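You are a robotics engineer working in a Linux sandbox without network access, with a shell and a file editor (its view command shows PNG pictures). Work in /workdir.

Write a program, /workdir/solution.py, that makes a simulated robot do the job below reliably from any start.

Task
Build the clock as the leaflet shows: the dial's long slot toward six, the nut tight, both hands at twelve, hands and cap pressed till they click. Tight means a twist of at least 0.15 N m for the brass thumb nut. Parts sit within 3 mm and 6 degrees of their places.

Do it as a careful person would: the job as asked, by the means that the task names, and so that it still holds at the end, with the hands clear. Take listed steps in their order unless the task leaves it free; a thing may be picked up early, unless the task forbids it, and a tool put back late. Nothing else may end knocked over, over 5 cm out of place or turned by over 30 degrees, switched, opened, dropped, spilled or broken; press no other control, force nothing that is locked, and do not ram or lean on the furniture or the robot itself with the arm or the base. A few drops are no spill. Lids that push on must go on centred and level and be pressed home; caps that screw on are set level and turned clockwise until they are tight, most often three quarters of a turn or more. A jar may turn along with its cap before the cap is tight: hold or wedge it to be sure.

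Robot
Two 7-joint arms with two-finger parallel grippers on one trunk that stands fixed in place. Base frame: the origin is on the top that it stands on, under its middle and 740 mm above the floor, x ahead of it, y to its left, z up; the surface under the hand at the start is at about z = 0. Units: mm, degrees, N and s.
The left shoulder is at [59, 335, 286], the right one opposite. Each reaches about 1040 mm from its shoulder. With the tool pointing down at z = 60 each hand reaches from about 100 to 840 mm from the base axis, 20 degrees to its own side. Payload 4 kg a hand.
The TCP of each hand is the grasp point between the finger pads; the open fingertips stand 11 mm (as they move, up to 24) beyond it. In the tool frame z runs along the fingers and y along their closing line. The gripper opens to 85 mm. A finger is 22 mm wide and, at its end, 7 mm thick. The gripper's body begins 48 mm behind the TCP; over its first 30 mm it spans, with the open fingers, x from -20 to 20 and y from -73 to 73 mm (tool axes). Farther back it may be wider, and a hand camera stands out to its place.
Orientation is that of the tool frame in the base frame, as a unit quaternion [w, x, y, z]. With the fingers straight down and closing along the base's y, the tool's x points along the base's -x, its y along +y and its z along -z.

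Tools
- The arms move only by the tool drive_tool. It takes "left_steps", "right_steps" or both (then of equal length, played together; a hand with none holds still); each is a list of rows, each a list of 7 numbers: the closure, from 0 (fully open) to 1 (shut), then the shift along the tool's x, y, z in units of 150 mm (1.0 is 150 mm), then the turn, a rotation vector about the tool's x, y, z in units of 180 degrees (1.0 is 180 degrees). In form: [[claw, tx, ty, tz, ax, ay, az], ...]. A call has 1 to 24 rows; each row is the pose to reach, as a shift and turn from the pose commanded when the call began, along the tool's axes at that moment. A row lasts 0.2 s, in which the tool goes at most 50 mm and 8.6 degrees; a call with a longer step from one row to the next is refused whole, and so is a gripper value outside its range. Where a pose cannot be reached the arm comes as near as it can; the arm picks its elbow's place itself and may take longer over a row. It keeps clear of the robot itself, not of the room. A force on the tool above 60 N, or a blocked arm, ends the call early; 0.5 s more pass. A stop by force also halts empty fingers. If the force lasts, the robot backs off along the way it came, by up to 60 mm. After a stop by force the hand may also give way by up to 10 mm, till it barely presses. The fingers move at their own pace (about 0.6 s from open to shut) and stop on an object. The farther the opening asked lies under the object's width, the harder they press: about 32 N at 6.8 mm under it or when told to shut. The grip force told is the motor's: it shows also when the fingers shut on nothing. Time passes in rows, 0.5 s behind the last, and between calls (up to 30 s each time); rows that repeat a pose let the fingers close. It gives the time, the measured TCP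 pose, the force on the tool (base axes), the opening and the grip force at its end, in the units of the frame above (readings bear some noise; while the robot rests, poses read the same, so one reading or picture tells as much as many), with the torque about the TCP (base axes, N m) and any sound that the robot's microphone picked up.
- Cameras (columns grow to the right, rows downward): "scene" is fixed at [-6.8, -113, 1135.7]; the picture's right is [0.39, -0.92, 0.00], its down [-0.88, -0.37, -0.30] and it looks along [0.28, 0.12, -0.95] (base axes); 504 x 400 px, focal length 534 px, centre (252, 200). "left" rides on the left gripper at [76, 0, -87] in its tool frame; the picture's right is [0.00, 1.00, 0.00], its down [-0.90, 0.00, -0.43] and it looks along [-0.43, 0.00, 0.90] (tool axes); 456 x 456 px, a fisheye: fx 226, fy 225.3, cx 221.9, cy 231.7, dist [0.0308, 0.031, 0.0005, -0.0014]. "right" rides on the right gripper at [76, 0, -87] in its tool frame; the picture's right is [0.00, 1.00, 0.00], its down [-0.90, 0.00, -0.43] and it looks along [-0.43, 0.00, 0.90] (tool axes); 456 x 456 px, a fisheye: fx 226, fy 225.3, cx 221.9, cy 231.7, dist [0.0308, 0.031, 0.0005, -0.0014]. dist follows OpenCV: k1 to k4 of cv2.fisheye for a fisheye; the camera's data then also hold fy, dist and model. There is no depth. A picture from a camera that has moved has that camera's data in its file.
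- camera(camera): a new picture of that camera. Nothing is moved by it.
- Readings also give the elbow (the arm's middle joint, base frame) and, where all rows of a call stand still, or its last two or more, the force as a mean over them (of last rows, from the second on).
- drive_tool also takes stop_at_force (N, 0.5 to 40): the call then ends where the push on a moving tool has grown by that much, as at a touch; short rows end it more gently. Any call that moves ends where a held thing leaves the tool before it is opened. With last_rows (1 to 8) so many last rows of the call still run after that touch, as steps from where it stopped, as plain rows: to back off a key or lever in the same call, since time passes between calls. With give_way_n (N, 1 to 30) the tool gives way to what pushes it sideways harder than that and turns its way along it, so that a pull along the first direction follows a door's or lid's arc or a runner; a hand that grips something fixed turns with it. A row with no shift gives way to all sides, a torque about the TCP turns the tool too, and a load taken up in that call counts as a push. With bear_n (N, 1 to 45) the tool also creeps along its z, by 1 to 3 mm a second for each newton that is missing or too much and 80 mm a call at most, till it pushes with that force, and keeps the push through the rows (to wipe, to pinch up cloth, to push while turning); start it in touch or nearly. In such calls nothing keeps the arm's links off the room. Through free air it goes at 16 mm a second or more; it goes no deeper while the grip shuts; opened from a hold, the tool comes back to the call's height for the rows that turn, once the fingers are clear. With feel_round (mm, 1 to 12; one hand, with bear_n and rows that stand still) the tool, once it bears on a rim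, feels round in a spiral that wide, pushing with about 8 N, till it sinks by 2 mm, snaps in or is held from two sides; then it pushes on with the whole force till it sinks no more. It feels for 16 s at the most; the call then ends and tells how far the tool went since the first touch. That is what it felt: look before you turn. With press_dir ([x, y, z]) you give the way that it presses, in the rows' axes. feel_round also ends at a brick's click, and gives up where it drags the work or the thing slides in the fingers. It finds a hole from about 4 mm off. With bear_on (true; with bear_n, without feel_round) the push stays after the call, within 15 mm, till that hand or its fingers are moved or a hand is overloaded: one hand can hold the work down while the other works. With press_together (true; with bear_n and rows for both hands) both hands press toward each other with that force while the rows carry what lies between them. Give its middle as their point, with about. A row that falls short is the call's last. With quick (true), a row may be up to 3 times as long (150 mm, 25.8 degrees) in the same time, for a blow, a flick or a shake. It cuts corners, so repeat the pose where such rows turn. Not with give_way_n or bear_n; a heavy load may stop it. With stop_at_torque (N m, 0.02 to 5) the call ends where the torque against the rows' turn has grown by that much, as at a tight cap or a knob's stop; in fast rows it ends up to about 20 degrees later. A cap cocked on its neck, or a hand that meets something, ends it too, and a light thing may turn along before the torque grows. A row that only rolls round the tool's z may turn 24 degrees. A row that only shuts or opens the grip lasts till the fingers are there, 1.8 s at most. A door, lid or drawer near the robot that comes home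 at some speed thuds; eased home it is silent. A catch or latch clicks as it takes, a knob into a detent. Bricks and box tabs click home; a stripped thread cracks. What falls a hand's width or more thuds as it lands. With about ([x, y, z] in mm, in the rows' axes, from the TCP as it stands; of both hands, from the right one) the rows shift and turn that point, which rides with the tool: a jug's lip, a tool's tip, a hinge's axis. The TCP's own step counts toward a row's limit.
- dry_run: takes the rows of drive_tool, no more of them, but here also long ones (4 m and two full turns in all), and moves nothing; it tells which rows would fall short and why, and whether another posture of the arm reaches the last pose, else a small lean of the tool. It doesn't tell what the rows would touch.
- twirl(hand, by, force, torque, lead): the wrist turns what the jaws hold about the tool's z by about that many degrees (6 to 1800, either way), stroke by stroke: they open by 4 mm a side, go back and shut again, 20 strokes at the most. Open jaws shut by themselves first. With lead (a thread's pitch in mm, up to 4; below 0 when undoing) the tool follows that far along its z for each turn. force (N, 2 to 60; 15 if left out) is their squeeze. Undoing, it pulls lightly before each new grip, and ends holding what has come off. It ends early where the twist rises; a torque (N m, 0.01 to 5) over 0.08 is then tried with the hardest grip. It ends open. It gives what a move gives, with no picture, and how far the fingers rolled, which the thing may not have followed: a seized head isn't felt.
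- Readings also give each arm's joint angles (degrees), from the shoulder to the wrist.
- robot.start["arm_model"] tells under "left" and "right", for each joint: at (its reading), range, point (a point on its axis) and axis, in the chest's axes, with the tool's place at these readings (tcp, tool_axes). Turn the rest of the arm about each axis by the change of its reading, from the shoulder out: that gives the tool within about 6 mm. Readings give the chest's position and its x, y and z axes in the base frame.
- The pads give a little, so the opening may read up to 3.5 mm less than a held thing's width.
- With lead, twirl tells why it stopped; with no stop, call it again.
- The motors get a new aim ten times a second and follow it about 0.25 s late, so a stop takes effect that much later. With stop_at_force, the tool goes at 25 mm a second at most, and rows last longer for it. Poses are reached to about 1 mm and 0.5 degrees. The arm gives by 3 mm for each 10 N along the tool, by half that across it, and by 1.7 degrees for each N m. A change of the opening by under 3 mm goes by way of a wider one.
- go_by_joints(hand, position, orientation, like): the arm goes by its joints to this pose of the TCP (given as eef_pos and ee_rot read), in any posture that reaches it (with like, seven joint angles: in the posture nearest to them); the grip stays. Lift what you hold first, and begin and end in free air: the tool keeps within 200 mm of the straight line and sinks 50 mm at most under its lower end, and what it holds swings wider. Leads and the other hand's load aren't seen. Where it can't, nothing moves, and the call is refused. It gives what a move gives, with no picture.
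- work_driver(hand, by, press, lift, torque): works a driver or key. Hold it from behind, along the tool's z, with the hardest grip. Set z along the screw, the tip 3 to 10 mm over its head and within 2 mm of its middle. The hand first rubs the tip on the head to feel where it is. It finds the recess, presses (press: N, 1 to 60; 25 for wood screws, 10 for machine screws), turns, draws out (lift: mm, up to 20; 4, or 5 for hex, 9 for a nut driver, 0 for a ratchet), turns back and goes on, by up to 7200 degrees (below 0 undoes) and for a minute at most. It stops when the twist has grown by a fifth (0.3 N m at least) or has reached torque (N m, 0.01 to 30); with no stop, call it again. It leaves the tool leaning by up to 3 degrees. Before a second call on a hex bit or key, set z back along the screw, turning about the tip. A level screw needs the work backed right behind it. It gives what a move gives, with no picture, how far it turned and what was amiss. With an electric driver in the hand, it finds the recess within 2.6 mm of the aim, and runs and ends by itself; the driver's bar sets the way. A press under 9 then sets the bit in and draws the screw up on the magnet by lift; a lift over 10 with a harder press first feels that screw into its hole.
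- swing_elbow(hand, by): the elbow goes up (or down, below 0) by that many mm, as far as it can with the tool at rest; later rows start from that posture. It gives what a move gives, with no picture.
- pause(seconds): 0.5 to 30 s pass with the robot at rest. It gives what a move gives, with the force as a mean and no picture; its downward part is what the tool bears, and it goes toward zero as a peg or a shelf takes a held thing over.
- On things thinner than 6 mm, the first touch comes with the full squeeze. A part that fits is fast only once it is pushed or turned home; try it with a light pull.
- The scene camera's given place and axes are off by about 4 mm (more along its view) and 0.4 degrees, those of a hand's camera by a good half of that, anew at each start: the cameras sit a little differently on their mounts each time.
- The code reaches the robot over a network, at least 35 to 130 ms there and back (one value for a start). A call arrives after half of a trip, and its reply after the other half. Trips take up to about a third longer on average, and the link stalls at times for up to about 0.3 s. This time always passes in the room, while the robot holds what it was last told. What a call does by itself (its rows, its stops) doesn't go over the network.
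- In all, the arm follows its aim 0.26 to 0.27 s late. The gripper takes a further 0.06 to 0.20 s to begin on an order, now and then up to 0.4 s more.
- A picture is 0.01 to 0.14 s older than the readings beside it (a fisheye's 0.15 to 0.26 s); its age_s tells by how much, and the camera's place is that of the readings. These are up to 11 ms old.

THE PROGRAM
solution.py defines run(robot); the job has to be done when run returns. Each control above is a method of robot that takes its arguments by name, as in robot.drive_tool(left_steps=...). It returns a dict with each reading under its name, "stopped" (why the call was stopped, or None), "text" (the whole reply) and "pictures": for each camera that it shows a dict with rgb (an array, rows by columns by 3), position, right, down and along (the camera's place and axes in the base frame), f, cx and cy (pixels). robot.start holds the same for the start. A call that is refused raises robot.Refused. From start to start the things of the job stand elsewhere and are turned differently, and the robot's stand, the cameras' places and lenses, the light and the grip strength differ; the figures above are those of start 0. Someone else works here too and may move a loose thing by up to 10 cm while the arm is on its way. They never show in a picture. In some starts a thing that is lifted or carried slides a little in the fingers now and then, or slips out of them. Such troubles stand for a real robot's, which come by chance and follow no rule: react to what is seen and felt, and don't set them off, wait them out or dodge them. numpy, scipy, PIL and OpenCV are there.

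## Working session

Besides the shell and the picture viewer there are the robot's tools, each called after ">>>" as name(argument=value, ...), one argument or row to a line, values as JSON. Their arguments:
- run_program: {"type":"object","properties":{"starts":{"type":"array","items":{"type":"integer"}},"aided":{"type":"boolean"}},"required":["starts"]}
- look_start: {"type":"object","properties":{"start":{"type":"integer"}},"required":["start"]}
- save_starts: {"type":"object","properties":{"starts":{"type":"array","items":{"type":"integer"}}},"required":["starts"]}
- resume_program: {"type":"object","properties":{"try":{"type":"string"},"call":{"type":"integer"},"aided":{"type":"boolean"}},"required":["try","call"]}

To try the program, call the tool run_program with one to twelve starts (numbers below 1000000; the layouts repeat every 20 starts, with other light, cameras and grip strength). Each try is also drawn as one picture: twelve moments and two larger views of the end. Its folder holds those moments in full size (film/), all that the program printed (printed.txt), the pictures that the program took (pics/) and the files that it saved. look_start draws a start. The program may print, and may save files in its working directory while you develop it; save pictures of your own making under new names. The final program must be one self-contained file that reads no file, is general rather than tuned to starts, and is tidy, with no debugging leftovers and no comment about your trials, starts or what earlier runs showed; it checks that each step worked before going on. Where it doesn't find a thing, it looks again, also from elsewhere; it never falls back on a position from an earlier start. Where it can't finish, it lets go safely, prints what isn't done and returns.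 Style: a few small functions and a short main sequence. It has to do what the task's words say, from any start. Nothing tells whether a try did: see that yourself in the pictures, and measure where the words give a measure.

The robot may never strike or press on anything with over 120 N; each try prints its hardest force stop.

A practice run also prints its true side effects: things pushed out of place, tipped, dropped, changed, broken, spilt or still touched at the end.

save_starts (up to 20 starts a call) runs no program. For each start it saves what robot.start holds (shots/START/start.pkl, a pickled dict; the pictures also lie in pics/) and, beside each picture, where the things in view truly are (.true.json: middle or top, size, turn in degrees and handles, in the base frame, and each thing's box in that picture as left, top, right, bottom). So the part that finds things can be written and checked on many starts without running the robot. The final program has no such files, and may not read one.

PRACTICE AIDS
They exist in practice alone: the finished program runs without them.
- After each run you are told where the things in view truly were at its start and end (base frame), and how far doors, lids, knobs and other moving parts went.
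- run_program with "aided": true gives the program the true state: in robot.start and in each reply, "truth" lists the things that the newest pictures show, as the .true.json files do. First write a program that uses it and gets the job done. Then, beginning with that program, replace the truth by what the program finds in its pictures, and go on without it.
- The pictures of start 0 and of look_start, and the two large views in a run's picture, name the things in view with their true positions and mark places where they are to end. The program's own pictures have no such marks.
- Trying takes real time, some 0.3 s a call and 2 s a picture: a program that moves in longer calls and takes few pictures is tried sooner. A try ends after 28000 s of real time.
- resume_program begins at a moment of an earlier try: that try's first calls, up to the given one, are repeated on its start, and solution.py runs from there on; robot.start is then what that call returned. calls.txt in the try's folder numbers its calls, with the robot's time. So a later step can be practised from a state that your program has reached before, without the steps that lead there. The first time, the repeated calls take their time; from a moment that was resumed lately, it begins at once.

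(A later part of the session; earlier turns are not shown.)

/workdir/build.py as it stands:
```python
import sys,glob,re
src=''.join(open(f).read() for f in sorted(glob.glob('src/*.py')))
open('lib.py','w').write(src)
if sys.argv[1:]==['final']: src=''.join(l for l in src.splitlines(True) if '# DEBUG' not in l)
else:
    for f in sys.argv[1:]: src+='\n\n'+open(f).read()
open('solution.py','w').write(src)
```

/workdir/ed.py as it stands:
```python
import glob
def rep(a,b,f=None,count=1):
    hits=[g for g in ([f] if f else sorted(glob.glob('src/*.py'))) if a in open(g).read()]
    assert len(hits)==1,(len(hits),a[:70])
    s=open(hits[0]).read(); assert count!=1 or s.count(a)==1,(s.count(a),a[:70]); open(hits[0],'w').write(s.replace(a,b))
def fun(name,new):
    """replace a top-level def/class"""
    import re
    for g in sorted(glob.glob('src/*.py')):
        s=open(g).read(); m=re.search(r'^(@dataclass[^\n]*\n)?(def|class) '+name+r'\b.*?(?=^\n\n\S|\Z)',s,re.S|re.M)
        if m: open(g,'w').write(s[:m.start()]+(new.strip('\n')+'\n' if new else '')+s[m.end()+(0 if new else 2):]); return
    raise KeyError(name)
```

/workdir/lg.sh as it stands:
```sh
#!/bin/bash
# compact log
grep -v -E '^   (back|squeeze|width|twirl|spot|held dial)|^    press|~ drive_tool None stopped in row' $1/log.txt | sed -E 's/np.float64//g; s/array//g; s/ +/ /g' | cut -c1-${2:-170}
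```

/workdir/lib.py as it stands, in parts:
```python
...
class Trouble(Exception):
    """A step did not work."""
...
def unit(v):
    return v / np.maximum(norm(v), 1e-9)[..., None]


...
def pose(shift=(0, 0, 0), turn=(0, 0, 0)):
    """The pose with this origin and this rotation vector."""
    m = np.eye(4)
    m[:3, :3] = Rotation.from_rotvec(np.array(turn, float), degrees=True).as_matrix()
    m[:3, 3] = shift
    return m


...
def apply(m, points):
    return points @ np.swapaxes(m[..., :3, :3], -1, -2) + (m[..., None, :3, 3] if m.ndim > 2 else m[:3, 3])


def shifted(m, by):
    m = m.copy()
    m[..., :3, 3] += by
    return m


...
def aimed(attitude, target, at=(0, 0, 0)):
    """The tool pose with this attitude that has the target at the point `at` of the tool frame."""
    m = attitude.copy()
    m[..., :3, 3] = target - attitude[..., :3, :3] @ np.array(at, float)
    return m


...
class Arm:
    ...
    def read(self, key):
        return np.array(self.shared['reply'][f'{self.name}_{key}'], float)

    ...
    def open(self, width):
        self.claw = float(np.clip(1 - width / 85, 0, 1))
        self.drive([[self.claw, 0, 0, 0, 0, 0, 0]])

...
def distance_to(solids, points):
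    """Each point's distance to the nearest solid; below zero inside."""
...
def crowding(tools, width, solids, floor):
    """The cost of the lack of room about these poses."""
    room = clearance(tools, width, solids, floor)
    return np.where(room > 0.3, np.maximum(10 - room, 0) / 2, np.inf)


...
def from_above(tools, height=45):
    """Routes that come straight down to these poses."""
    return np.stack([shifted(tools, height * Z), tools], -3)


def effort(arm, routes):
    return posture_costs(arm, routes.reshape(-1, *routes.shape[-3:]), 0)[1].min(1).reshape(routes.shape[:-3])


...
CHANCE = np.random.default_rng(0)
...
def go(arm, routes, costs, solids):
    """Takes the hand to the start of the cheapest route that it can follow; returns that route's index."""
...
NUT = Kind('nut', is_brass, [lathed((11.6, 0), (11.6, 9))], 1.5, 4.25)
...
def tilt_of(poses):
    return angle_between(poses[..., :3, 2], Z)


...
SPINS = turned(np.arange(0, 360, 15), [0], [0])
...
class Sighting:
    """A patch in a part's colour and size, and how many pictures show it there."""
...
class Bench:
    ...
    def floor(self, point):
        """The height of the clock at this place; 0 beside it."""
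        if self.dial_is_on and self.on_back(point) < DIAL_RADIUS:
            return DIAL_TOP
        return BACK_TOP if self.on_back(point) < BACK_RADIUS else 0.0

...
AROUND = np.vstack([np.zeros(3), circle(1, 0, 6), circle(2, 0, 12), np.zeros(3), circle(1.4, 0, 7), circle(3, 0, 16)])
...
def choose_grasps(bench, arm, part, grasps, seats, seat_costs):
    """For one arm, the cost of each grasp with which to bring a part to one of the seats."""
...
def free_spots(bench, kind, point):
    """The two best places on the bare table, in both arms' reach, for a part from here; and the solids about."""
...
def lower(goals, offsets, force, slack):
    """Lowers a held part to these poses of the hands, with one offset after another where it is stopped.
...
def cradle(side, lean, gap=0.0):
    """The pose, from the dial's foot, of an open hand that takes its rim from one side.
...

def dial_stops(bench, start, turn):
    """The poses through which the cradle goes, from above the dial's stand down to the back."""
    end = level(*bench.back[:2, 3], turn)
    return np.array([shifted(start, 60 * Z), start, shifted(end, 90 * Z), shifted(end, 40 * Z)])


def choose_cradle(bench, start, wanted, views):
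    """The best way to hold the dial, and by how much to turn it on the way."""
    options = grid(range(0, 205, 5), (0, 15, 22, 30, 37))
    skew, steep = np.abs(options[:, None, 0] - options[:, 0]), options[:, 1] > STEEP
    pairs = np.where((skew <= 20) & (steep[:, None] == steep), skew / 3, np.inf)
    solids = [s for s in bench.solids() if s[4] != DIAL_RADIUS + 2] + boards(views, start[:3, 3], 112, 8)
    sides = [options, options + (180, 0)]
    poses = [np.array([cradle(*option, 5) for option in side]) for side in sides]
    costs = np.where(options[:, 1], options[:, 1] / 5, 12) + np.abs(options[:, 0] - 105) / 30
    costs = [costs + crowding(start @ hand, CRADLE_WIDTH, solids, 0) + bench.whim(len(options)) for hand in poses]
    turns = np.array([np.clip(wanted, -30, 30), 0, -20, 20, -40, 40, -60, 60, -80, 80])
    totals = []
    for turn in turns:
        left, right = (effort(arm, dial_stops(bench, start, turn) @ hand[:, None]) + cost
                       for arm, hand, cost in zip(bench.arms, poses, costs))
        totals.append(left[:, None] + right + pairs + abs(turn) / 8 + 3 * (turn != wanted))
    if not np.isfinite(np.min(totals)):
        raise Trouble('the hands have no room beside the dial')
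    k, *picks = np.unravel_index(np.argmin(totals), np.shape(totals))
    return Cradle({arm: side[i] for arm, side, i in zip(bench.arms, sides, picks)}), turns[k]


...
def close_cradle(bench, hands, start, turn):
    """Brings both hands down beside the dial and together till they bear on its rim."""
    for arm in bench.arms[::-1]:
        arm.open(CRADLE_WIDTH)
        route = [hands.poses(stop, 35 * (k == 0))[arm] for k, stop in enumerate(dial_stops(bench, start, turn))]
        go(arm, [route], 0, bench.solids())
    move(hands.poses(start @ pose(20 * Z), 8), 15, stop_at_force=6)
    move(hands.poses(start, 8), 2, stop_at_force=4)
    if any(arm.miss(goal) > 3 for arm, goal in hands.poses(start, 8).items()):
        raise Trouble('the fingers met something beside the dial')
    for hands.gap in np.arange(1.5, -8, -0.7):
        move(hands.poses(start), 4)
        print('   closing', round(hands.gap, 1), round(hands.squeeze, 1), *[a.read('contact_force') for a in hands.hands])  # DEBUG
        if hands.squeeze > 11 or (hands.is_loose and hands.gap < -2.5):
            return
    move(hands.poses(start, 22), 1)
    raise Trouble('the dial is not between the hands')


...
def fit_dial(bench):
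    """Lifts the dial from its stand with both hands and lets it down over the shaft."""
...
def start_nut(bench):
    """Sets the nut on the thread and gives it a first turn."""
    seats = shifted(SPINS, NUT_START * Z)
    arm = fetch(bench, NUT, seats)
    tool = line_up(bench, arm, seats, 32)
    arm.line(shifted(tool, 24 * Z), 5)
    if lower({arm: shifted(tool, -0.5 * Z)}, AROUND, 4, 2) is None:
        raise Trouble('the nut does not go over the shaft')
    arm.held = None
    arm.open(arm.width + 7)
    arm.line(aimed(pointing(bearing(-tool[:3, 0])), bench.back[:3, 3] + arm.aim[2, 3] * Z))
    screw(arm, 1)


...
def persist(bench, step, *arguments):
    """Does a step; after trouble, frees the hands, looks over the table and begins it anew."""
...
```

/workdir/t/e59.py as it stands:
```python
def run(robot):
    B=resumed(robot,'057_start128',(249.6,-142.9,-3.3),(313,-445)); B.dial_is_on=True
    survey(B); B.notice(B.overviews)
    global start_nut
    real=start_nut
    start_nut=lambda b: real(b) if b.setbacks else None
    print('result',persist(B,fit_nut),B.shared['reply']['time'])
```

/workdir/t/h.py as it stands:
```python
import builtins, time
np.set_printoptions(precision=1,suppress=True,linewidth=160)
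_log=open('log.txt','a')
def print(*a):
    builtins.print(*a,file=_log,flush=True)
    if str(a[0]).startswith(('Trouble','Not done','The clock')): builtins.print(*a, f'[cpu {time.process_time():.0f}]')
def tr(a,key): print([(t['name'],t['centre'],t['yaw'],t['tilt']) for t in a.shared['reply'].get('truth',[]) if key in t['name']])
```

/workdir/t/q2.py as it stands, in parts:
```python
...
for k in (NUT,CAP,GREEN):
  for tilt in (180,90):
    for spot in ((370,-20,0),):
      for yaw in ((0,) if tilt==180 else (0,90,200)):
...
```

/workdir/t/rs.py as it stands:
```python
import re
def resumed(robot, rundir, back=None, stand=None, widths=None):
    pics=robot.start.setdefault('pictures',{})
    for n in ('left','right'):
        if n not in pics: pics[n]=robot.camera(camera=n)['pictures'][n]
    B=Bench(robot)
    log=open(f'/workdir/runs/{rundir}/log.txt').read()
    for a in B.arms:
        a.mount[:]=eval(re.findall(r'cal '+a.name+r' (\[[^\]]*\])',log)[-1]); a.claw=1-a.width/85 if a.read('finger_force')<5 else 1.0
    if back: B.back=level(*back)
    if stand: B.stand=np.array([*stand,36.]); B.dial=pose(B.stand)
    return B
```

```bash
cd /workdir; cat > /tmp/e.py <<'EOF'
exec(open('ed.py').read())
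fun('resting_places','''def resting_attitudes(kind, at):
    """Attitudes from which a part falls upright or at least gets nearer to that, each with its cost."""
    axis, tilt = unit(np.cross(at[:3, 2] + 1e-3 * X, Z)), tilt_of(at)
    if tilt > 120 and kind.has_blade:
        return [(pose(turn=-pitch * Y), pitch - 66) for pitch in (66, 72, 76)] + [(kind.flip, 50)]
    if tilt > 120:
        return [(pose(turn=90 * X) @ spin, 5) for spin in SPINS[::2]] + [(kind.flip, 50)]
    topples = np.degrees(np.arctan(2 * kind.radius / kind.height))
    tilts = {share * (topples - 12): 12 * share for share in (0, 0.4, 0.8) if share * topples <= tilt}
    tilts |= {tilt: 30} if tilt > 20 else {}
    return [(pose(turn=(tilt - left) * axis) @ aimed(at, np.zeros(3)), cost) for left, cost in tilts.items()]


def resting_places(bench, kind, at):
    """Poses on the bare table at which to let go of a part, and their costs."""
    spots, solids = free_spots(bench, kind, at[:3, 3])
    seats, costs = [], []
    for (attitude, cost), spot in itertools.product(resting_attitudes(kind, at), spots):
        poses = aimed(SPINS @ attitude, spot, kind.middle)
        points = apply(poses, kind.points)
        cramped = np.maximum(20 - distance_to(solids, points * [1, 1, 0]).min(1), 0)
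        for drop in (1.5, 4, 7, 11, 15):
            seats.append(shifted(poses, (drop - points[..., 2].min()) * Z))
            costs.append(cost * CHANCE.uniform(1, 1.2, len(poses)) + drop + cramped)
    return np.concatenate(seats), np.concatenate(costs)
''')
fun('choose_grasps','''def choose_grasps(bench, arm, part, grasps, seats, seat_costs):
    """For one arm, the cost of each grasp with which to bring a part to one of the seats."""
    grasps, widths, costs = grasps
    tools, totals, seat = part.pose @ grasps, np.full(len(costs), np.inf), seats[0, :3, 3]
    usable = np.flatnonzero(np.isfinite(costs) & (arm.side * tools[:, 1, 3] > -360))
    if len(usable):
        flatness = np.maximum(grasps[usable, :3, 2] @ seats[:, 2, :3].T + 0.57, 0)
        reach = costs[usable] + effort(arm, from_above(tools[usable])) + (seat_costs + 40 * flatness).min(1)
        for k in np.argsort(reach)[:min(np.isfinite(reach).sum(), 120)]:
            i, steep = usable[k], flatness[k] <= max(flatness[k].min(), 0.45)
            drops, drop_costs = seats[steep] @ grasps[i], np.broadcast_to(seat_costs, len(seats))[steep]
            drop_costs = drop_costs + crowding(drops, widths[i] + 6, bench.solids(seat), bench.floor(seat) - 1)
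            best = np.argsort(drop_costs)[:48]
            totals[i] = costs[i] + (drop_costs[best] + effort(arm, from_above(drops[best]))).min()
    return totals
''')
EOF
python3 -c "exec(open('/tmp/e.py').read())"; python3 build.py t/h.py t/rs.py t/e59.py; sed -i 's/for tilt in (180,90)/for tilt in (180,)/; s/for spot in ((370,-20,0),)/for spot in ((370,-20,0),(250,100,0))/' t/q2.py; time python3 t/q2.py
```

```text
nut 180 0 right (351, ['left cost 14 w 23 lean 25 -> tilt 90 lean 65 drop 1.5', 'right cost 14 w 23 lean 35 -> tilt 90 lean 55 drop 4.0'])
nut 180 0 right (1358, ['left cost 15 w 23 lean 45 -> tilt 90 lean 45 drop 1.5', 'right cost 13 w 23 lean 35 -> tilt 90 lean 55 drop 4.0'])
cap 180 0 right (417, ['left cost 16 w 14 lean 25 -> tilt 90 lean 65 drop 1.5', 'right cost 15 w 14 lean 25 -> tilt 90 lean 65 drop 1.5'])
cap 180 0 right (1460, ['left cost 17 w 14 lean 45 -> tilt 90 lean 45 drop 4.0', 'right cost 16 w 14 lean 35 -> tilt 90 lean 55 drop 7.0'])
green bead 180 0 right (665, ['left cost 15 w 18 lean 35 -> tilt 90 lean 55 drop 1.5', 'right cost 13 w 18 lean 35 -> tilt 90 lean 55 drop 1.5'])
green bead 180 0 right (2156, ['left cost 15 w 18 lean 45 -> tilt 90 lean 45 drop 1.5', 'right cost 12 w 18 lean 35 -> tilt 90 lean 55 drop 1.5'])
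real	2m27.095s
user	2m9.244s
sys	0m2.014s
```

>>> resume_program(
  try="057_start128",
  call=218,
)

```text
start 128: the program ran to its end; ended at 1461 s after 448 calls; force stops 0; side effects: none; picture: runs/059_start128/film.png
truly, at the start (base frame, mm): oak clock back middle [261.0, -144.0, 33.0], turned -93.0 degrees; orange glass bead middle [239.0, 284.0, 9.0], turned 172.0 degrees; green glass bead middle [289.0, 283.0, 10.0], turned -111.0 degrees; green glass bead middle [270.0, 20.0, 9.0], turned -166.0 degrees; blue glass bead middle [406.0, 249.0, 9.0], turned 72.0 degrees; green glass bead middle [129.0, 226.0, 10.0], turned -9.0 degrees; blue glass bead middle [202.0, 21.0, 9.0], turned 170.0 degrees; green glass bead middle [275.0, 331.0, 10.0], turned 162.0 degrees; green glass bead middle [79.0, 72.0, 10.0], turned 172.0 degrees; blue glass bead middle [178.0, 337.0, 10.0], turned 9.0 degrees; green glass bead middle [155.0, 289.0, 10.0], turned 178.0 degrees; green glass bead middle [106.0, 17.0, 10.0], turned 3.0 degrees; sand dollar dial middle [313.0, -445.0, 38.0], turned -90.0 degrees; brass thumb nut middle [307.0, -353.0, 17.0], turned -4.0 degrees; short hour hand middle [196.0, -580.0, 3.0], turned -61.0 degrees; long minute hand middle [187.0, -388.0, 15.0], turned -172.0 degrees
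truly, at the end (base frame, mm): oak clock back middle [264.0, -142.0, 33.0], turned -94.0 degrees; orange glass bead middle [239.0, 284.0, 9.0], turned 172.0 degrees; green glass bead middle [289.0, 283.0, 10.0], turned -111.0 degrees; green glass bead middle [320.0, 8.0, 9.0], turned -161.0 degrees; blue glass bead middle [202.0, 21.0, 9.0], turned 170.0 degrees; green glass bead middle [275.0, 331.0, 10.0], turned 162.0 degrees; green glass bead middle [79.0, 72.0, 10.0], turned 172.0 degrees; blue glass bead middle [178.0, 337.0, 10.0], turned 9.0 degrees; green glass bead middle [155.0, 289.0, 10.0], turned 178.0 degrees; green glass bead middle [106.0, 17.0, 10.0], turned 3.0 degrees; sand dollar dial middle [251.0, -141.0, 36.0], turned -93.0 degrees; brass thumb nut middle [252.0, -141.0, 42.0], turned 141.0 degrees; short hour hand middle [196.0, -580.0, 3.0], turned -61.0 degrees; long minute hand middle [188.0, -388.0, 15.0], turned -172.0 degrees; brass centre cap middle [144.0, -390.0, 18.0], turned -32.0 degrees; bead board middle [258.0, 155.0, 6.0], turned -90.0 degrees
Trouble: the nut is upside down and does not take the thread. [cpu 6]
Trouble: the nut does not go over the shaft. [cpu 68]
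```

```bash
cd /workdir; grep -v -E '^   (back|width)|^    press' runs/059_start128/log.txt | sed -E 's/np.float64//g; s/array//g; s/ +/ /g' | cut -c1-170
```

```text
 on shaft nut [-0.4 -0. 39.1] -0.0 0.94 0.58
 twirl [ 250.6 -142.8 65.8] [-0. -0. 0.] None
 twirl [ 249.8 -142.9 65.7] [ 0. -0. -0.1] None
 pull 66.4 [-0.8 0.3 -0.1]
 pull 67.5 [ 0.5 0.4 -1.3]
 pull 68.5 [-0.2 0.4 -0.5]
 pull 69.2 [-1.1 -1.1 0. ]
 pull 70.3 [-0.5 0.4 0.5]
 pull 71.4 [ 0.8 0.7 -0.3]
 pull 72.9 [-0.5 -1. 0. ]
 pull 74.0 [ 0.4 -0.2 -0.8]
 pull 74.3 [ 0.4 0.1 -1. ]
 pull 76.0 [ 0.5 0.2 -1.7]
 pull 76.7 [ 0.3 0.4 -1.3]
 pull 77.8 [-0.2 0.1 -0.2]
Trouble: the nut is upside down and does not take the thread.
 down left [370. -20. 10.5] tilt 180.0 lean 0.0
 on shaft nut [ 2.8 1.7 51.1] 0.0 0.3 0.02
 saw nut left [368. -23. 10.] (([371.1, -19.3, 0.7]), (0.0)) [(0.0, 0.64, 0.8), (15.0, 0.63, 0.83), (23.0, 0.62, 0.82), (3.0, 0.66, 0.81)]
 pick left lean 25.0 yaw 6.0 cost 14.4
 down left [252.2 23.9 13.1] tilt 90.0 lean 65.0
 ~ drive_tool None stopped in row 9 (left hand): the force on the tool changed by as much
 saw nut left [250. 20. 8.] (([257.8, 21.7, 11.9]), (90.0)) [(0.0, 0.27, 0.39), (90.0, 0.89, 0.67), (90.0, 0.9, 0.67), (52.0, 0.47, 0.48)]
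 pick left lean 35.0 yaw 60.0 cost 13.6
 down left [ 368.5 -259.1 6. ] tilt 23.0 lean 32.0
 saw nut right [ 370. -260. 8.] (([ 370. , -258.7, -1.1]), (0.0)) [(0.0, 0.89, 0.75)]
 pick left lean 0.0 yaw 0.0 cost 1.5
 held nut [ 0.6 -0. 0. ] [-0. 0. 0.] 0.75
 ~ drive_tool None stopped in row 11 (left hand): the force on the tool changed by as muc
 lower [0. 0.] 2.5 (([-1.1, -0.4]), ([-0.1, -0.8, -0.8]))
 ~ drive_tool None stopped in row 7 (left hand): the force on the tool changed by as much
 lower [1. 0.] 2.8 (([0.8, 0. ]), ([ 0.1, -0.3, 1. ]))
 ~ drive_tool None stopped in row 8 (left hand): the force on the tool changed by as much
 lower [0.5 0.9] 2.6 (([1.2, 0.6]), ([1.2, 0.2, 0.3]))
 ~ drive_tool None stopped in row 7 (left hand): the force on the tool changed by as much
 lower [-0.5 0.9] 2.6 (([0.5, 1.5]), ([ 2.2, -1.2, 0.3]))
 ~ drive_tool None stopped in row 7 (left hand): the force on the tool changed by as much
 lower [-1. 0.] 2.7 (([-0.4, 0.2]), ([ 0.4, 0.7, -0.2]))
 ~ drive_tool None stopped in row 6 (left hand): the force on the tool changed by as much
 lower [-0.5 -0.9] 2.7 (([ 0.2, -0.1]), ([-1.4, 1.8, 0.4]))
 ~ drive_tool None stopped in row 8 (left hand): the force on the tool changed by as much
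 lower [ 0.5 -0.9] 2.9 (([ 1.1, -0.9]), ([-1.4, 1.3, 0.2]))
 ~ drive_tool None stopped in row 7 (left hand): the force on the tool changed by as much
 lower [2. 0.] 3.3 (([3.3, 0.2]), ([-0.1, 0.1, 0.8]))
 ~ drive_tool None stopped in row 7 (left hand): the force on the tool changed by as much
 lower [1.7 1. ] 3.3 (([2. , 0.4]), ([ 0.3, -2. , 0.2]))
 ~ drive_tool None stopped in row 8 (left hand): the force on the tool changed by as much
 lower [1. 1.7] 3.2 (([1.2, 1.4]), ([ 0.1, -1.3, 1.1]))
 ~ drive_tool None stopped in row 8 (left hand): the force on the tool changed by as much
 lower [0. 2.] 3.3 (([1.4, 3. ]), ([2.4, 1.5, 1.7]))
 ~ drive_tool None stopped in row 7 (left hand): the force on the tool changed by as much
 lower [-1. 1.7] 3.2 (([-0.7, 1.7]), ([ 2. , 0.1, -0.4]))
 ~ drive_tool None stopped in row 8 (left hand): the force on the tool changed by as much
 lower [-1.7 1. ] 3.3 (([-0.7, 1.5]), ([0.7, 0.5, 0.5]))
 ~ drive_tool None stopped in row 5 (left hand): the force on the tool changed by as much
 lower [-2. 0.] 3.3 (([-1.5, 0.9]), ([1.8, 1.4, 0.1]))
 ~ drive_tool None stopped in row 7 (left hand): the force on the tool changed by as much
 lower [-1.7 -1. ] 3.3 (([-1.9, -0.4]), ([0.8, 0.6, 0.3]))
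 ~ drive_tool None stopped in row 7 (left hand): the force on the tool changed by as much
 lower [-1. -1.7] 3.4 (([-1. , -2.1]), ([-0.6, -0.8, 0.7]))
 ~ drive_tool None stopped in row 9 (left hand): the force on the tool changed by as much
 lower [-0. -2.] 3.2 (([-0.5, -1.6]), ([-0.3, 0.8, 0.7]))
 ~ drive_tool None stopped in row 7 (left hand): the force on the tool changed by as much
 lower [ 1. -1.7] 3.5 (([ 1. , -2.1]), ([-0.9, 0.1, 0.1]))
 ~ drive_tool None stopped in row 8 (left hand): the force on the tool changed by as much
 lower [ 1.7 -1. ] 3.2 (([ 1. , -1.7]), ([-0.8, -0.1, 1.6]))
 ~ drive_tool None stopped in row 4 (left hand): the force on the tool changed by as much
 lower [0. 0.] 3.7 (([0. , 0.6]), ([ 0.3, 0.7, -0.2]))
 ~ drive_tool None stopped in row 8 (left hand): the force on the tool changed by as much
 lower [1.4 0. ] 3.6 (([1.5, 0. ]), ([-0.2, 1. , 0.8]))
 ~ drive_tool None stopped in row 7 (left hand): the force on the tool changed by as much
 lower [0.9 1.1] 3.6 (([0.9, 0.5]), ([ 1. , -2. , 0.9]))
 ~ drive_tool None stopped in row 6 (left hand): the force on the tool changed by as much
 lower [-0.3 1.4] 3.6 (([-0.4, 1.4]), ([-0.2, 0.3, 0.6]))
 ~ drive_tool None stopped in row 6 (left hand): the force on the tool changed by as much
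 lower [-1.3 0.6] 3.7 (([-0.8, 0.9]), ([-0.2, 1.1, -0.1]))
 ~ drive_tool None stopped in row 7 (left hand): the force on the tool changed by as much
 lower [-1.3 -0.6] 3.6 (([-0.9, 0.4]), ([ 0.8, 0.9, -0.1]))
 ~ drive_tool None stopped in row 9 (left hand): the force on the tool changed by as much
 lower [-0.3 -1.4] 3.5 (([-0.4, -1.7]), ([0. , 0.2, 0.2]))
 ~ drive_tool None stopped in row 5 (left hand): the force on the tool changed by as much
 lower [ 0.9 -1.1] 3.8 (([ 0.1, -1.8]), ([-2.1, 0.5, -0.5]))
 ~ drive_tool None stopped in row 8 (left hand): the force on the tool changed by as much
 lower [3. 0.] 3.6 (([3.5, 0.1]), ([-0.2, 0.6, 0. ]))
 ~ drive_tool None stopped in row 6 (left hand): the force on the tool changed by as much
 lower [2.8 1.1] 3.7 (([3.2, 0. ]), ([ 1.2, -0.4, 0. ]))
 ~ drive_tool None stopped in row 8 (left hand): the force on the tool changed by as much
 lower [2.1 2.1] 3.6 (([2.4, 1.7]), ([ 0.7, -0.7, -0.1]))
 ~ drive_tool None stopped in row 9 (left hand): the force on the tool changed by as much
 lower [1.1 2.8] 3.6 (([1.4, 2.4]), ([0.5, 0.4, 0.9]))
 ~ drive_tool None stopped in row 7 (left hand): the force on the tool changed by as much
 lower [0. 3.] 3.7 (([0., 3.]), ([-0.2, 0.3, 0. ]))
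 ~ drive_tool None stopped in row 7 (left hand): the force on the tool changed by as much
 lower [-1.1 2.8] 3.7 (([-0.9, 2.7]), ([-0.5, -0.4, 0.3]))
 ~ drive_tool None stopped in row 7 (left hand): the force on the tool changed by as much
 lower [-2.1 2.1] 3.7 (([-1.4, 2. ]), ([1. , 0.9, 0. ]))
 ~ drive_tool None stopped in row 5 (left hand): the force on the tool changed by as much
 lower [-2.8 1.1] 3.6 (([-1.5, 1.9]), ([2. , 2.4, 1.5]))
 ~ drive_tool None stopped in row 8 (left hand): the force on the tool changed by as much
 lower [-3. 0.] 3.7 (([-2.6, 0.8]), ([0.8, 0.2, 0.2]))
 ~ drive_tool None stopped in row 7 (left hand): the force on the tool changed by as much
 lower [-2.8 -1.1] 3.7 (([-3.3, -0.7]), ([0.1, 0.8, 0. ]))
 ~ drive_tool None stopped in row 1 (left hand): the force on the tool changed by as much
 lower [-2.1 -2.1] 5.4 (([-2.1, -1.5]), ([-0.7, -0.3, -0.3]))
 ~ drive_tool None stopped in row 10 (left hand): the force on the tool changed by as muc
 lower [-1.1 -2.8] 4.2 (([-1.1, -2.9]), ([ 0.2, -0.6, 0.5]))
 ~ drive_tool None stopped in row 7 (left hand): the force on the tool changed by as much
 lower [-0. -3.] 4.1 (([ 0.1, -3.1]), ([-0.1, 0.4, 0.5]))
 ~ drive_tool None stopped in row 9 (left hand): the force on the tool changed by as much
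 lower [ 1.1 -2.8] 4.3 (([ 0.9, -2.7]), ([0.6, 0.6, 0.8]))
 ~ drive_tool None stopped in row 7 (left hand): the force on the tool changed by as much
 lower [ 2.1 -2.1] 4.2 (([ 1.5, -2.5]), ([-0.5, 0.7, 0.3]))
 ~ drive_tool None stopped in row 8 (left hand): the force on the tool changed by as much
 lower [ 2.8 -1.1] 4.1 (([ 2.2, -2. ]), ([-0.1, -0.5, 0.4]))
Trouble: the nut does not go over the shaft.
 down left [ 370. -260. 1.5] tilt 0.0 lean 0.0
 ~ drive_tool None stopped in row 11 (left hand): the force on the tool changed by as muc
 on shaft nut [-2.7 -0.1 52.1] 0.0 0.33 -0.03
 saw nut right [ 369. -255. 10.] (([ 369.4, -258.9, -0.5]), (0.0)) [(0.0, 0.78, 0.73), (5.0, 0.78, 0.75), (4.0, 0.77, 0.74), (40.0, 0.58, 0.74)]
 pick right lean 0.0 yaw 0.0 cost 4.5
 held nut [-1. 1.2 0. ] [0. 0. 0.] 0.65
 ~ drive_tool None stopped in row 12 (right hand): the force on the tool changed by as mu
 lower [0. 0.] 0.6 (([0.6, 0. ]), ([-0.8, -0.5, -0.6]))
 twirl [ 251. -143.5 70.5] [ 0. 0. -0.] None
 on shaft nut [-0.1 0.1 44.2] 0.0 0.89 0.7
 twirl [ 251.3 -143. 69.6] [-0. 0. 0.] None
 twirl [ 251.7 -143. 68.9] [ 0. 0. -0.] None
 twirl [ 251. -142.7 67.5] [ 0. 0. -0.1] None
 twirl [ 251.3 -142.6 66.8] [-0. 0. 0.] None
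 twirl [ 251.9 -142.3 65.4] [-0. 0. 0.] None
 ~ twirl None the twist at the wrist rose to the torque asked for
 twirl [ 252.1 -142.5 65.1] [-0. -0. -0.] the twist at the wrist rose to the torque asked for
 on shaft nut [-0.5 0.1 37.4] -0.0 0.81 0.54
 spot (([ 251.9, -142. , 36. ]), (0.0)) 1.58
 dial [ 251.5 -142. 33.6] -2.1 0.4 0.65
 ~ drive_tool None stopped in row 12 (right hand): the force on the tool changed by as mu
 hold right [ 46.7 -100.7 39.5] 50.0 [ 0.1 -0.6 -0.8] [-0.5 0.9 -0.2]
 stroke -0.06 0.12 0.25 0.14 0.05 0.04 0.11 0.24 23.6 [ 1.4 -3. 16.9]
 stroke 0.01 0.06 0.17 0.13 0.07 0.04 0.07 0.20 23.6 [ 0.2 -3. 17. ]
 stroke 0.01 0.01 0.20 0.16 0.08 0.06 0.05 0.19 23.4 [ 0.6 -2.7 16.6]
 stroke 0.01 0.03 0.21 0.14 0.04 0.03 0.00 0.16 23.4 [-0.5 -2.7 16. ]
 on shaft nut [-0.2 -0.3 37.5] 0.0 0.86 0.55
 spot (([ 252.2, -140.5, 36. ]), (0.0)) 1.66
 dial [ 250.8 -140.3 34.6] -2.4 0.5 0.71
result True 1460.5
```

```bash
cd /workdir; cat > /tmp/e.py <<'EOF'
exec(open('ed.py').read())
rep("lower({arm: shifted(tool, -0.5 * Z)}, AROUND, 4, 2)","lower({arm: shifted(tool, -0.5 * Z)}, AROUND, 4, 5)")
EOF
python3 -c "exec(open('/tmp/e.py').read())"
for r in runs/057_*; do echo -n "$(basename $r) "; grep stroke $r/log.txt | awk '{m=0; for(i=2;i<=9;i++) if($i+0>m && $i+0<2) m=$i+0; printf "%.2f ", m}'; echo; done
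echo ---121; bash lg.sh runs/057_start121 175 | awk '/done the minute/{f=1} f' | head -40
echo ---127; bash lg.sh runs/057_start127 150 | awk '/done the minute/{f=1} f' | grep -v "^ lower" | head -30;  bash lg.sh runs/057_start127 110 | awk '/done the minute/{f=1} f' | grep "^ lower" | head -12
```

```text
057_start120 0.30 0.32 0.33 0.35 
057_start121 0.33 0.39 0.35 0.30 
057_start122 0.34 0.37 0.44 0.46 
057_start123 0.29 0.28 0.29 0.31 
057_start124 0.36 0.31 0.33 0.30 
057_start125 0.25 0.24 0.24 0.31 
057_start126 
057_start127 0.28 0.27 0.22 0.28 
057_start128 
057_start129 0.24 0.21 0.24 0.22 
---121
== done the minute hand 1276.7
 saw cap right [ 456. -143. 10.] None [(0.0, 0.38, 0.36), (95.0, 0.53, 0.45), (87.0, 0.47, 0.44), (91.0, 0.48, 0.44)]
Trouble: no cap is to be found.
 on shaft cap [-0.6 -1.3 53.8] -0.0 0.51 0.35
 saw cap left [ 295. -149. 44.] None [(0.0, 0.48, 0.39), (164.0, 0.54, 0.51), (88.0, 0.5, 0.48), (77.0, 0.56, 0.47)]
 saw cap right [ 128. -472. 10.] (([ 118.5, -469.3, -0.4]), (0.0)) [(0.0, 1.0, 0.79)]
 pick right lean 24.0 yaw -60.0 cost 7.7
 held cap [-1.2 1.3 -0.4] [-0. 0. -0.] 0.83
 lower [0. 0.] 3.0 (([0.4, 0.7]), ([0.4, 0.5, 0.9]))
 lower [0.8 0. ] 3.0 (([ 1.1, -0. ]), ([-0.7, 0.5, 0.7]))
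 lower [0.4 0.7] 3.1 (([0.7, 0.6]), ([-0.5, -0.1, 0.5]))
 lower [-0.4 0.7] 3.2 (([-0.2, 0.7]), ([-0.3, 0.1, 0.8]))
 lower [-0.8 0. ] -0.1 (([-0.7, -0.4]), ([ 0.6, -0.6, -0.4]))
 ~ drive_tool snap None
 on shaft cap [ 0.3 -0.1 61.4] 0.0 0.75 0.54
== done the cap 1717.0
The clock is built.
---127
== done the minute hand 1496.6
 saw cap right [ 177. -377. 10.] (([ 176.4, -377.8, 0.1]), (0.0)) [(0.0, 0.96, 0.8)]
 pick right lean 35.0 yaw -15.0 cost 7.9
 down right [210. -60. 1.5] tilt 0.0 lean 35.0
 saw cap right [210. -60. 8.] (([211.1, -60.6, -0.1]), (0.0)) [(0.0, 0.97, 0.83)]
 pick right lean 0.0 yaw 75.0 cost 0.0
 held cap [-0.2 -1.2 -0. ] [ 0. -0. 0.] 1.0
Trouble: the cap does not go over its shaft.
 down right [210. -40. 1.5] tilt 0.0 lean 0.0
 on shaft cap [ 0.1 0.2 54.6] -0.0 0.65 0.32
 saw cap right [211. -39. 10.] (([210.2, -40. , -0.4]), (0.0)) [(0.0, 0.7, 0.8), (13.0, 0.81, 0.82), (168.0, 0.81, 0.81), (24.0, 0.8, 0.81)]
 pick right lean 0.0 yaw 120.0 cost 0.1
 held cap [ 0. -0.2 0. ] [-0. 0. 0.] 0.95
 ~ drive_tool snap None
 on shaft cap [ 0.5 -0.2 61.6] -0.0 0.83 0.62
== done the cap 1843.8
The clock is built.
 lower [0. 0.] 3.3 (([-4.5, -1. ]), ([ 0.3, -0.1, 1.4]))
 lower [0.8 0. ] 3.3 (([ 0.8, -1.4]), ([0.4, 0.4, 0.5]))
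 lower [0.4 0.7] 3.2 (([1.7, 0.9]), ([ 0. , -0.1, 0. ]))
 lower [-0.4 0.7] 3.1 (([0.5, 0.8]), ([ 0.1, -0.1, 0. ]))
 lower [-0.8 0. ] 3.0 (([0.2, 0.4]), ([-0.1, 0.4, -0.6]))
 lower [-0.4 -0.7] 3.2 (([ 1.3, -1.4]), ([ 0. , 0. , -0.5]))
 lower [ 0.4 -0.7] 3.1 (([ 1.8, -0.6]), ([-0.2, -1. , 0. ]))
 lower [1.6 0. ] 3.2 (([2.6, 0.2]), ([-0.5, -1. , 0.2]))
 lower [1.4 0.8] 3.0 (([3.5, 0.9]), ([-0.3, 0.5, -0.4]))
 lower [0.8 1.4] 3.2 (([2.4, 1.4]), ([0.9, 0.3, 0.2]))
 lower [0. 1.6] 3.3 (([1. , 1.8]), ([0.2, 0.2, 1.1]))
 lower [-0.8 1.4] 3.1 (([0.4, 1.8]), ([-0.7, -0.1, 0.5]))
```

```bash
cd /workdir; bash lg.sh runs/057_start127 150 | awk '/done the orange/{f=1} /done the blue bead at 6/{f=0} f' | head -50
```

```text
== done the orange bead at 12 605.0
 saw blue bead left [204. -18. 10.] (([203. , -18.5, -0.1]), (0.0)) [(0.0, 0.93, 0.83)]
 pick left lean 0.0 yaw -30.0 cost 4.8
 held blue bead [3.7 0.8 0. ] [ 0. 0. -0.] 0.59
 lower [0. 0.] 8.1 (([ 0.4, -0.4]), ([-0.7, -1.1, 0.6]))
 lower [1.2 0. ] 8.7 (([1.1, 0.2]), ([0.3, 0.1, 0.1]))
 lower [0.6 1. ] 8.3 (([0.2, 0.5]), ([-0.5, 0.7, 0.8]))
 lower [-0.6 1. ] 7.7 (([-0.9, 0.5]), ([0.1, 0.4, 0.2]))
 lower [-1.2 0. ] 7.4 (([-1.2, -0.4]), ([ 0.3, -0.5, 1. ]))
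 lower [-0.6 -1. ] 6.0 (([-1.5, -2.2]), ([-0.5, -0.1, 0.3]))
 lower [ 0.6 -1. ] 7.5 (([ 0.3, -1.4]), ([-1.3, 0.3, 1.4]))
Trouble: the blue bead does not go into its socket.
 down left [450. -40. 1.5] tilt 0.0 lean 0.0
 socket 3 [ 0.7 -0.2] 0.37 0.51
 socket 3 [-0.5 -0.6] 0.33 0.58
 saw blue bead right [445. -35. 10.] (([444.7, -35.9, -0.2]), (0.0)) [(0.0, 0.84, 0.8), (24.0, 0.62, 0.82), (178.0, 0.85, 0.8), (1.0, 0.84, 0.75)]
 pick left lean 0.0 yaw -165.0 cost 5.0
 held blue bead [0.7 0.5 0. ] [-0. -0. -0.] 0.84
 lower [0. 0.] -0.2 (([-0. , -0.3]), ([-0.2, -0.5, -0.1]))
 socket 3 [-0. 0.7] 0.71 0.91
== done the blue bead at 3 770.0
 saw blue bead left [362. 289. 10.] (([362. , 290.4, -0.3]), (0.0)) [(0.0, 0.96, 0.8)]
 pick left lean 0.0 yaw -30.0 cost 4.3
 held blue bead [ 0.3 -1. 0. ] [ 0. -0. -0.] 0.94
 lower [0. 0.] -0.4 (([-0.1, 0.2]), ([ 0.4, -0.2, 0.5]))
 socket 6 [ 0.4 -0.2] 0.71 0.94
```

```bash
cd /workdir; sed -n '58,84p' runs/057_start126/calls.txt | tr '\n' '|'; echo; for r in runs/04[58]_* runs/053_* runs/057_*; do echo "$(basename $r) $(grep -m1 cradle $r/log.txt | sed -E 's/array//g; s/[][(),]//g; s/ +/ /g; s/(\.[0-9])[0-9]+/\1/') | $(grep squeeze $r/log.txt | head -10 | awk '{printf "%.0f ", $2}')"; done
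```

```text
58 97.3 s go_by_joints|59 102.5 s go_by_joints|60 103.6 s drive_tool|61 108.0 s go_by_joints|62 112.3 s go_by_joints|63 114.8 s drive_tool|64 117.5 s drive_tool|65 118.5 s drive_tool|66 119.3 s drive_tool|67 120.1 s drive_tool|68 120.8 s drive_tool|69 121.6 s drive_tool|70 122.4 s drive_tool|71 123.2 s drive_tool|72 124.0 s drive_tool|73 124.7 s drive_tool|74 127.7 s drive_tool|75 128.9 s drive_tool|76 132.3 s drive_tool|77 135.7 s drive_tool|78 139.0 s drive_tool|79 142.4 s drive_tool|80 145.8 s drive_tool|81 149.1 s drive_tool|82 150.1 s drive_tool|83 151.1 s drive_tool|84 152.7 s drive_tool|
045_start80  cradle 95. 15. 275. 15. 20.0 | 10 13 12 12 14 14 12 12 11 10 
045_start81  cradle 105. 15. 285. 15. 1.5 | 11 13 10 10 14 9 13 12 12 11 
045_start83  cradle 105. 15. 285. 15. -1.0 | 12 14 13 10 12 13 10 12 10 12 
045_start84  cradle 105. 15. 285. 15. -0.0 | 12 13 12 11 10 15 12 12 11 12 
045_start87  cradle 105. 22. 285. 15. -0.3 | 12 13 12 11 11 8 12 12 13 9 
045_start89  cradle 105. 22. 285. 15. 2.5 | 8 10 11 12 11 10 10 12 12 12 
045_start91  cradle 105. 15. 285. 15. -2.5 | 12 12 9 11 12 12 12 12 11 13 
045_start92  cradle 95. 15. 275. 15. -0.2 | 11 12 10 12 14 12 11 12 13 13 
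045_start95  cradle 105. 37. 285. 15. -0.3 | 
048_start115  cradle 105. 37. 285. 15. -0.4 | 11 13 -1 
048_start82  cradle 105. 15. 285. 15. 0.0 | 10 12 13 13 8 15 11 12 10 12 
048_start86  cradle 105. 15. 285. 15. 20.0 | 10 8 12 15 10 10 12 16 11 10 
048_start88  cradle 100. 15. 280. 15. 20.0 | 10 14 10 12 11 13 13 13 12 12 
048_start93  cradle 105. 15. 285. 15. -0.4 | 10 11 12 10 12 13 11 11 14 9 
048_start96  cradle 105. 15. 285. 15. 0.1 | 10 10 12 12 12 12 14 10 10 12 
048_start97  cradle 105. 15. 285. 15. 0.0 | 12 12 10 13 13 12 12 12 12 14 
048_start98  cradle 105. 15. 285. 15. -3.5 | 10 12 11 13 15 11 11 10 12 13 
048_start99  cradle 105. 15. 285. 15. -0.3 | 10 13 10 13 13 10 12 13 10 12 
053_start100  cradle 95. 15. 275. 15. 20.0 | 13 12 13 13 10 13 14 11 11 12 
053_start102  cradle 105. 15. 285. 15. 0.0 | 11 10 11 12 14 11 13 11 12 10 
053_start106  cradle 105. 15. 285. 15. 20.0 | 10 13 10 12 10 11 12 12 13 8 
053_start107  cradle 105. 22. 285. 15. -0.2 | 13 11 11 14 10 10 9 10 10 12 
053_start108  cradle 100. 15. 280. 15. 20.0 | 14 12 13 12 12 11 13 12 11 11 
053_start112  cradle 105. 15. 285. 15. 0.0 | 14 11 13 14 9 13 11 14 10 11 
053_start113  cradle 105. 22. 285. 15. -0.4 | 12 14 11 11 11 11 12 13 9 13 
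053_start117  cradle 105. 22. 285. 15. 0.0 | 13 12 11 10 12 12 10 12 12 12 
053_start135  cradle 100. 37. 280. 30. -0.2 | 6 4 8 6 5 5 3 6 6 4 
057_start120  cradle 105. 15. 285. 15. 20.0 | 13 12 12 13 11 12 13 10 12 14 
057_start121  cradle 105. 15. 285. 15. 0.8 | 11 13 10 13 12 11 9 14 13 9 
057_start122  cradle 105. 15. 285. 15. 0.0 | 16 14 12 14 14 13 12 12 13 12 
057_start123  cradle 105. 15. 285. 15. -1.1 | 9 13 12 8 12 12 14 14 10 10 
057_start124  cradle 105. 15. 285. 15. 0.2 | 13 12 12 11 12 13 12 12 10 12 
057_start125  cradle 95. 15. 275. 15. -0.1 | 11 14 11 12 11 13 14 13 11 10 
057_start126  cradle 105. 15. 285. 15. 20.0 | 10 14 10 9 11 12 12 0 
057_start127  cradle 105. 22. 285. 15. 0.4 | 11 10 12 11 10 13 9 12 15 12 
057_start128  cradle 100. 15. 280. 15. 20.0 | 11 12 13 11 12 13 14 12 10 11 
057_start129  cradle 105. 22. 285. 15. 2.3 | 11 11 14 10 11 10 13 12 13 13 
```

```bash
cd /workdir; cat > /tmp/e.py <<'EOF'
exec(open('ed.py').read())
rep('''def dial_stops(bench, start, turn):''','''def cradle_route(side, lean):
    """A hand's pose in the cradle at each of the dial's stops; at the first it still stands off."""
    return np.array([cradle(side, lean, gap) for gap in (25, 0, 0, 0)])


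def dial_stops(bench, start, turn):''')
rep("""    poses = [np.array([cradle(*option, 5) for option in side]) for side in sides]
""","""    poses = [np.array([cradle(*option, 5) for option in side]) for side in sides]
    routes = [np.array([cradle_route(*option) for option in side]) for side in sides]
""")
rep("""        left, right = (effort(arm, dial_stops(bench, start, turn) @ hand[:, None]) + cost
                       for arm, hand, cost in zip(bench.arms, poses, costs))""",
"""        left, right = (effort(arm, dial_stops(bench, start, turn) @ route) + cost
                       for arm, route, cost in zip(bench.arms, routes, costs))""")
rep("""        route = [hands.poses(stop, 35 * (k == 0))[arm] for k, stop in enumerate(dial_stops(bench, start, turn))]
        go(arm, [route], 0, bench.solids())""","""        go(arm, [dial_stops(bench, start, turn) @ cradle_route(*hands.hands[arm])], 0, bench.solids())""")
EOF
python3 -c "exec(open('/tmp/e.py').read())"
cat > t/e60.py <<'EOF'
def run(robot):
    B=resumed(robot,'057_start126',(250.1,-129.7,0.1),(312,-442))
    B.sightings=[Sighting(NUT,np.array([369,-288,10.]),[],2)]
    def step(b):
        if not b.setbacks: raise Trouble('(resumed after the drop)')
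        if b.setbacks>3: return
        fit_dial(b)
    print('result',persist(B,step),B.dial_is_on,B.shared['reply']['time'])
EOF
python3 build.py t/h.py t/rs.py t/e60.py
```

```text
(no output)
```

>>> resume_program(
  try="057_start126",
  call=81,
)

```text
start 126: the program ran to its end; ended at 371 s after 116 calls; force stops 0; side effects: none; picture: runs/060_start126/film.png
truly, at the start (base frame, mm): oak clock back middle [264.0, -130.0, 33.0], turned -90.0 degrees; orange glass bead middle [97.0, 171.0, 10.0], turned 165.0 degrees; green glass bead middle [347.0, 292.0, 10.0], turned 4.0 degrees; green glass bead middle [88.0, 222.0, 10.0], turned -158.0 degrees; blue glass bead middle [310.0, 25.0, 10.0], turned 37.0 degrees; green glass bead middle [76.0, 52.0, 10.0], turned -1.0 degrees; green glass bead middle [82.0, 102.0, 10.0], turned 142.0 degrees; blue glass bead middle [125.0, 127.0, 10.0], turned -165.0 degrees; green glass bead middle [169.0, 298.0, 10.0], turned 178.0 degrees; green glass bead middle [172.0, 222.0, 19.0], turned 104.0 degrees; blue glass bead middle [93.0, -144.0, 10.0], turned 79.0 degrees; green glass bead middle [396.0, 152.0, 10.0], turned -177.0 degrees; sand dollar dial middle [313.0, -445.0, 38.0], turned -90.0 degrees; brass thumb nut middle [369.0, -288.0, 11.0], turned 69.0 degrees; short hour hand middle [134.0, -567.0, 3.0], turned -139.0 degrees; long minute hand middle [267.0, -325.0, 15.0], turned -114.0 degrees
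truly, at the end (base frame, mm): oak clock back middle [264.0, -130.0, 33.0], turned -90.0 degrees; orange glass bead middle [97.0, 171.0, 10.0], turned 165.0 degrees; green glass bead middle [347.0, 292.0, 10.0], turned 4.0 degrees; green glass bead middle [88.0, 222.0, 10.0], turned -158.0 degrees; blue glass bead middle [310.0, 25.0, 10.0], turned 37.0 degrees; green glass bead middle [76.0, 52.0, 10.0], turned -1.0 degrees; green glass bead middle [82.0, 102.0, 10.0], turned 142.0 degrees; blue glass bead middle [125.0, 127.0, 10.0], turned -165.0 degrees; green glass bead middle [169.0, 298.0, 10.0], turned 178.0 degrees; green glass bead middle [172.0, 222.0, 19.0], turned 104.0 degrees; blue glass bead middle [93.0, -144.0, 10.0], turned 79.0 degrees; green glass bead middle [-27.0, 224.0, 10.0], turned -145.0 degrees; green glass bead middle [396.0, 152.0, 10.0], turned -177.0 degrees; sand dollar dial middle [250.0, -161.0, 55.0], turned -83.0 degrees; brass thumb nut middle [369.0, -288.0, 11.0], turned 69.0 degrees; short hour hand middle [134.0, -567.0, 3.0], turned -139.0 degrees
Trouble: (resumed after the drop). [cpu 1]
Trouble: the hands have no room beside the dial. [cpu 10]
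Trouble: the hands have no room beside the dial. [cpu 20]
Trouble: the hands have no room beside the dial. [cpu 30]
```

```bash
cd /workdir; cat runs/060_start126/log.txt | sed -E 's/np.float64//g; s/array//g; s/ +/ /g' | cut -c1-150 | head -90
```

```text
Trouble: (resumed after the drop).
 spot (([ 252., -154., 48.]), (0.0)) 1.4
 spot (([ 252. , -160.6, 44.7]), (24.0)) 1.45
 dial [ 250.5 -159.4 53.1] 5.5 25.4 0.84
Trouble: the hands have no room beside the dial.
 spot (([ 252., -154., 48.]), (0.0)) 0.87
 spot (([ 252. , -160.6, 44.7]), (24.0)) 1.6
 dial [ 250.1 -159.3 53.3] 5.3 25.3 0.89
Trouble: the hands have no room beside the dial.
 spot (([ 252., -158., 48.]), (0.0)) 1.23
 spot (([ 252. , -159.1, 47.1]), (24.0)) 1.6
 dial [ 250.7 -159.2 53.2] 5.4 25.4 0.7
Trouble: the hands have no room beside the dial.
REFUSED left it found no way there; nothing moved [ 141. 45. 122. 128. -38. 82. -143.] [ 79. 39. 60. 86. -34. 75. -96.] [400.6 -14. 220. ]
result True False 370.9
```

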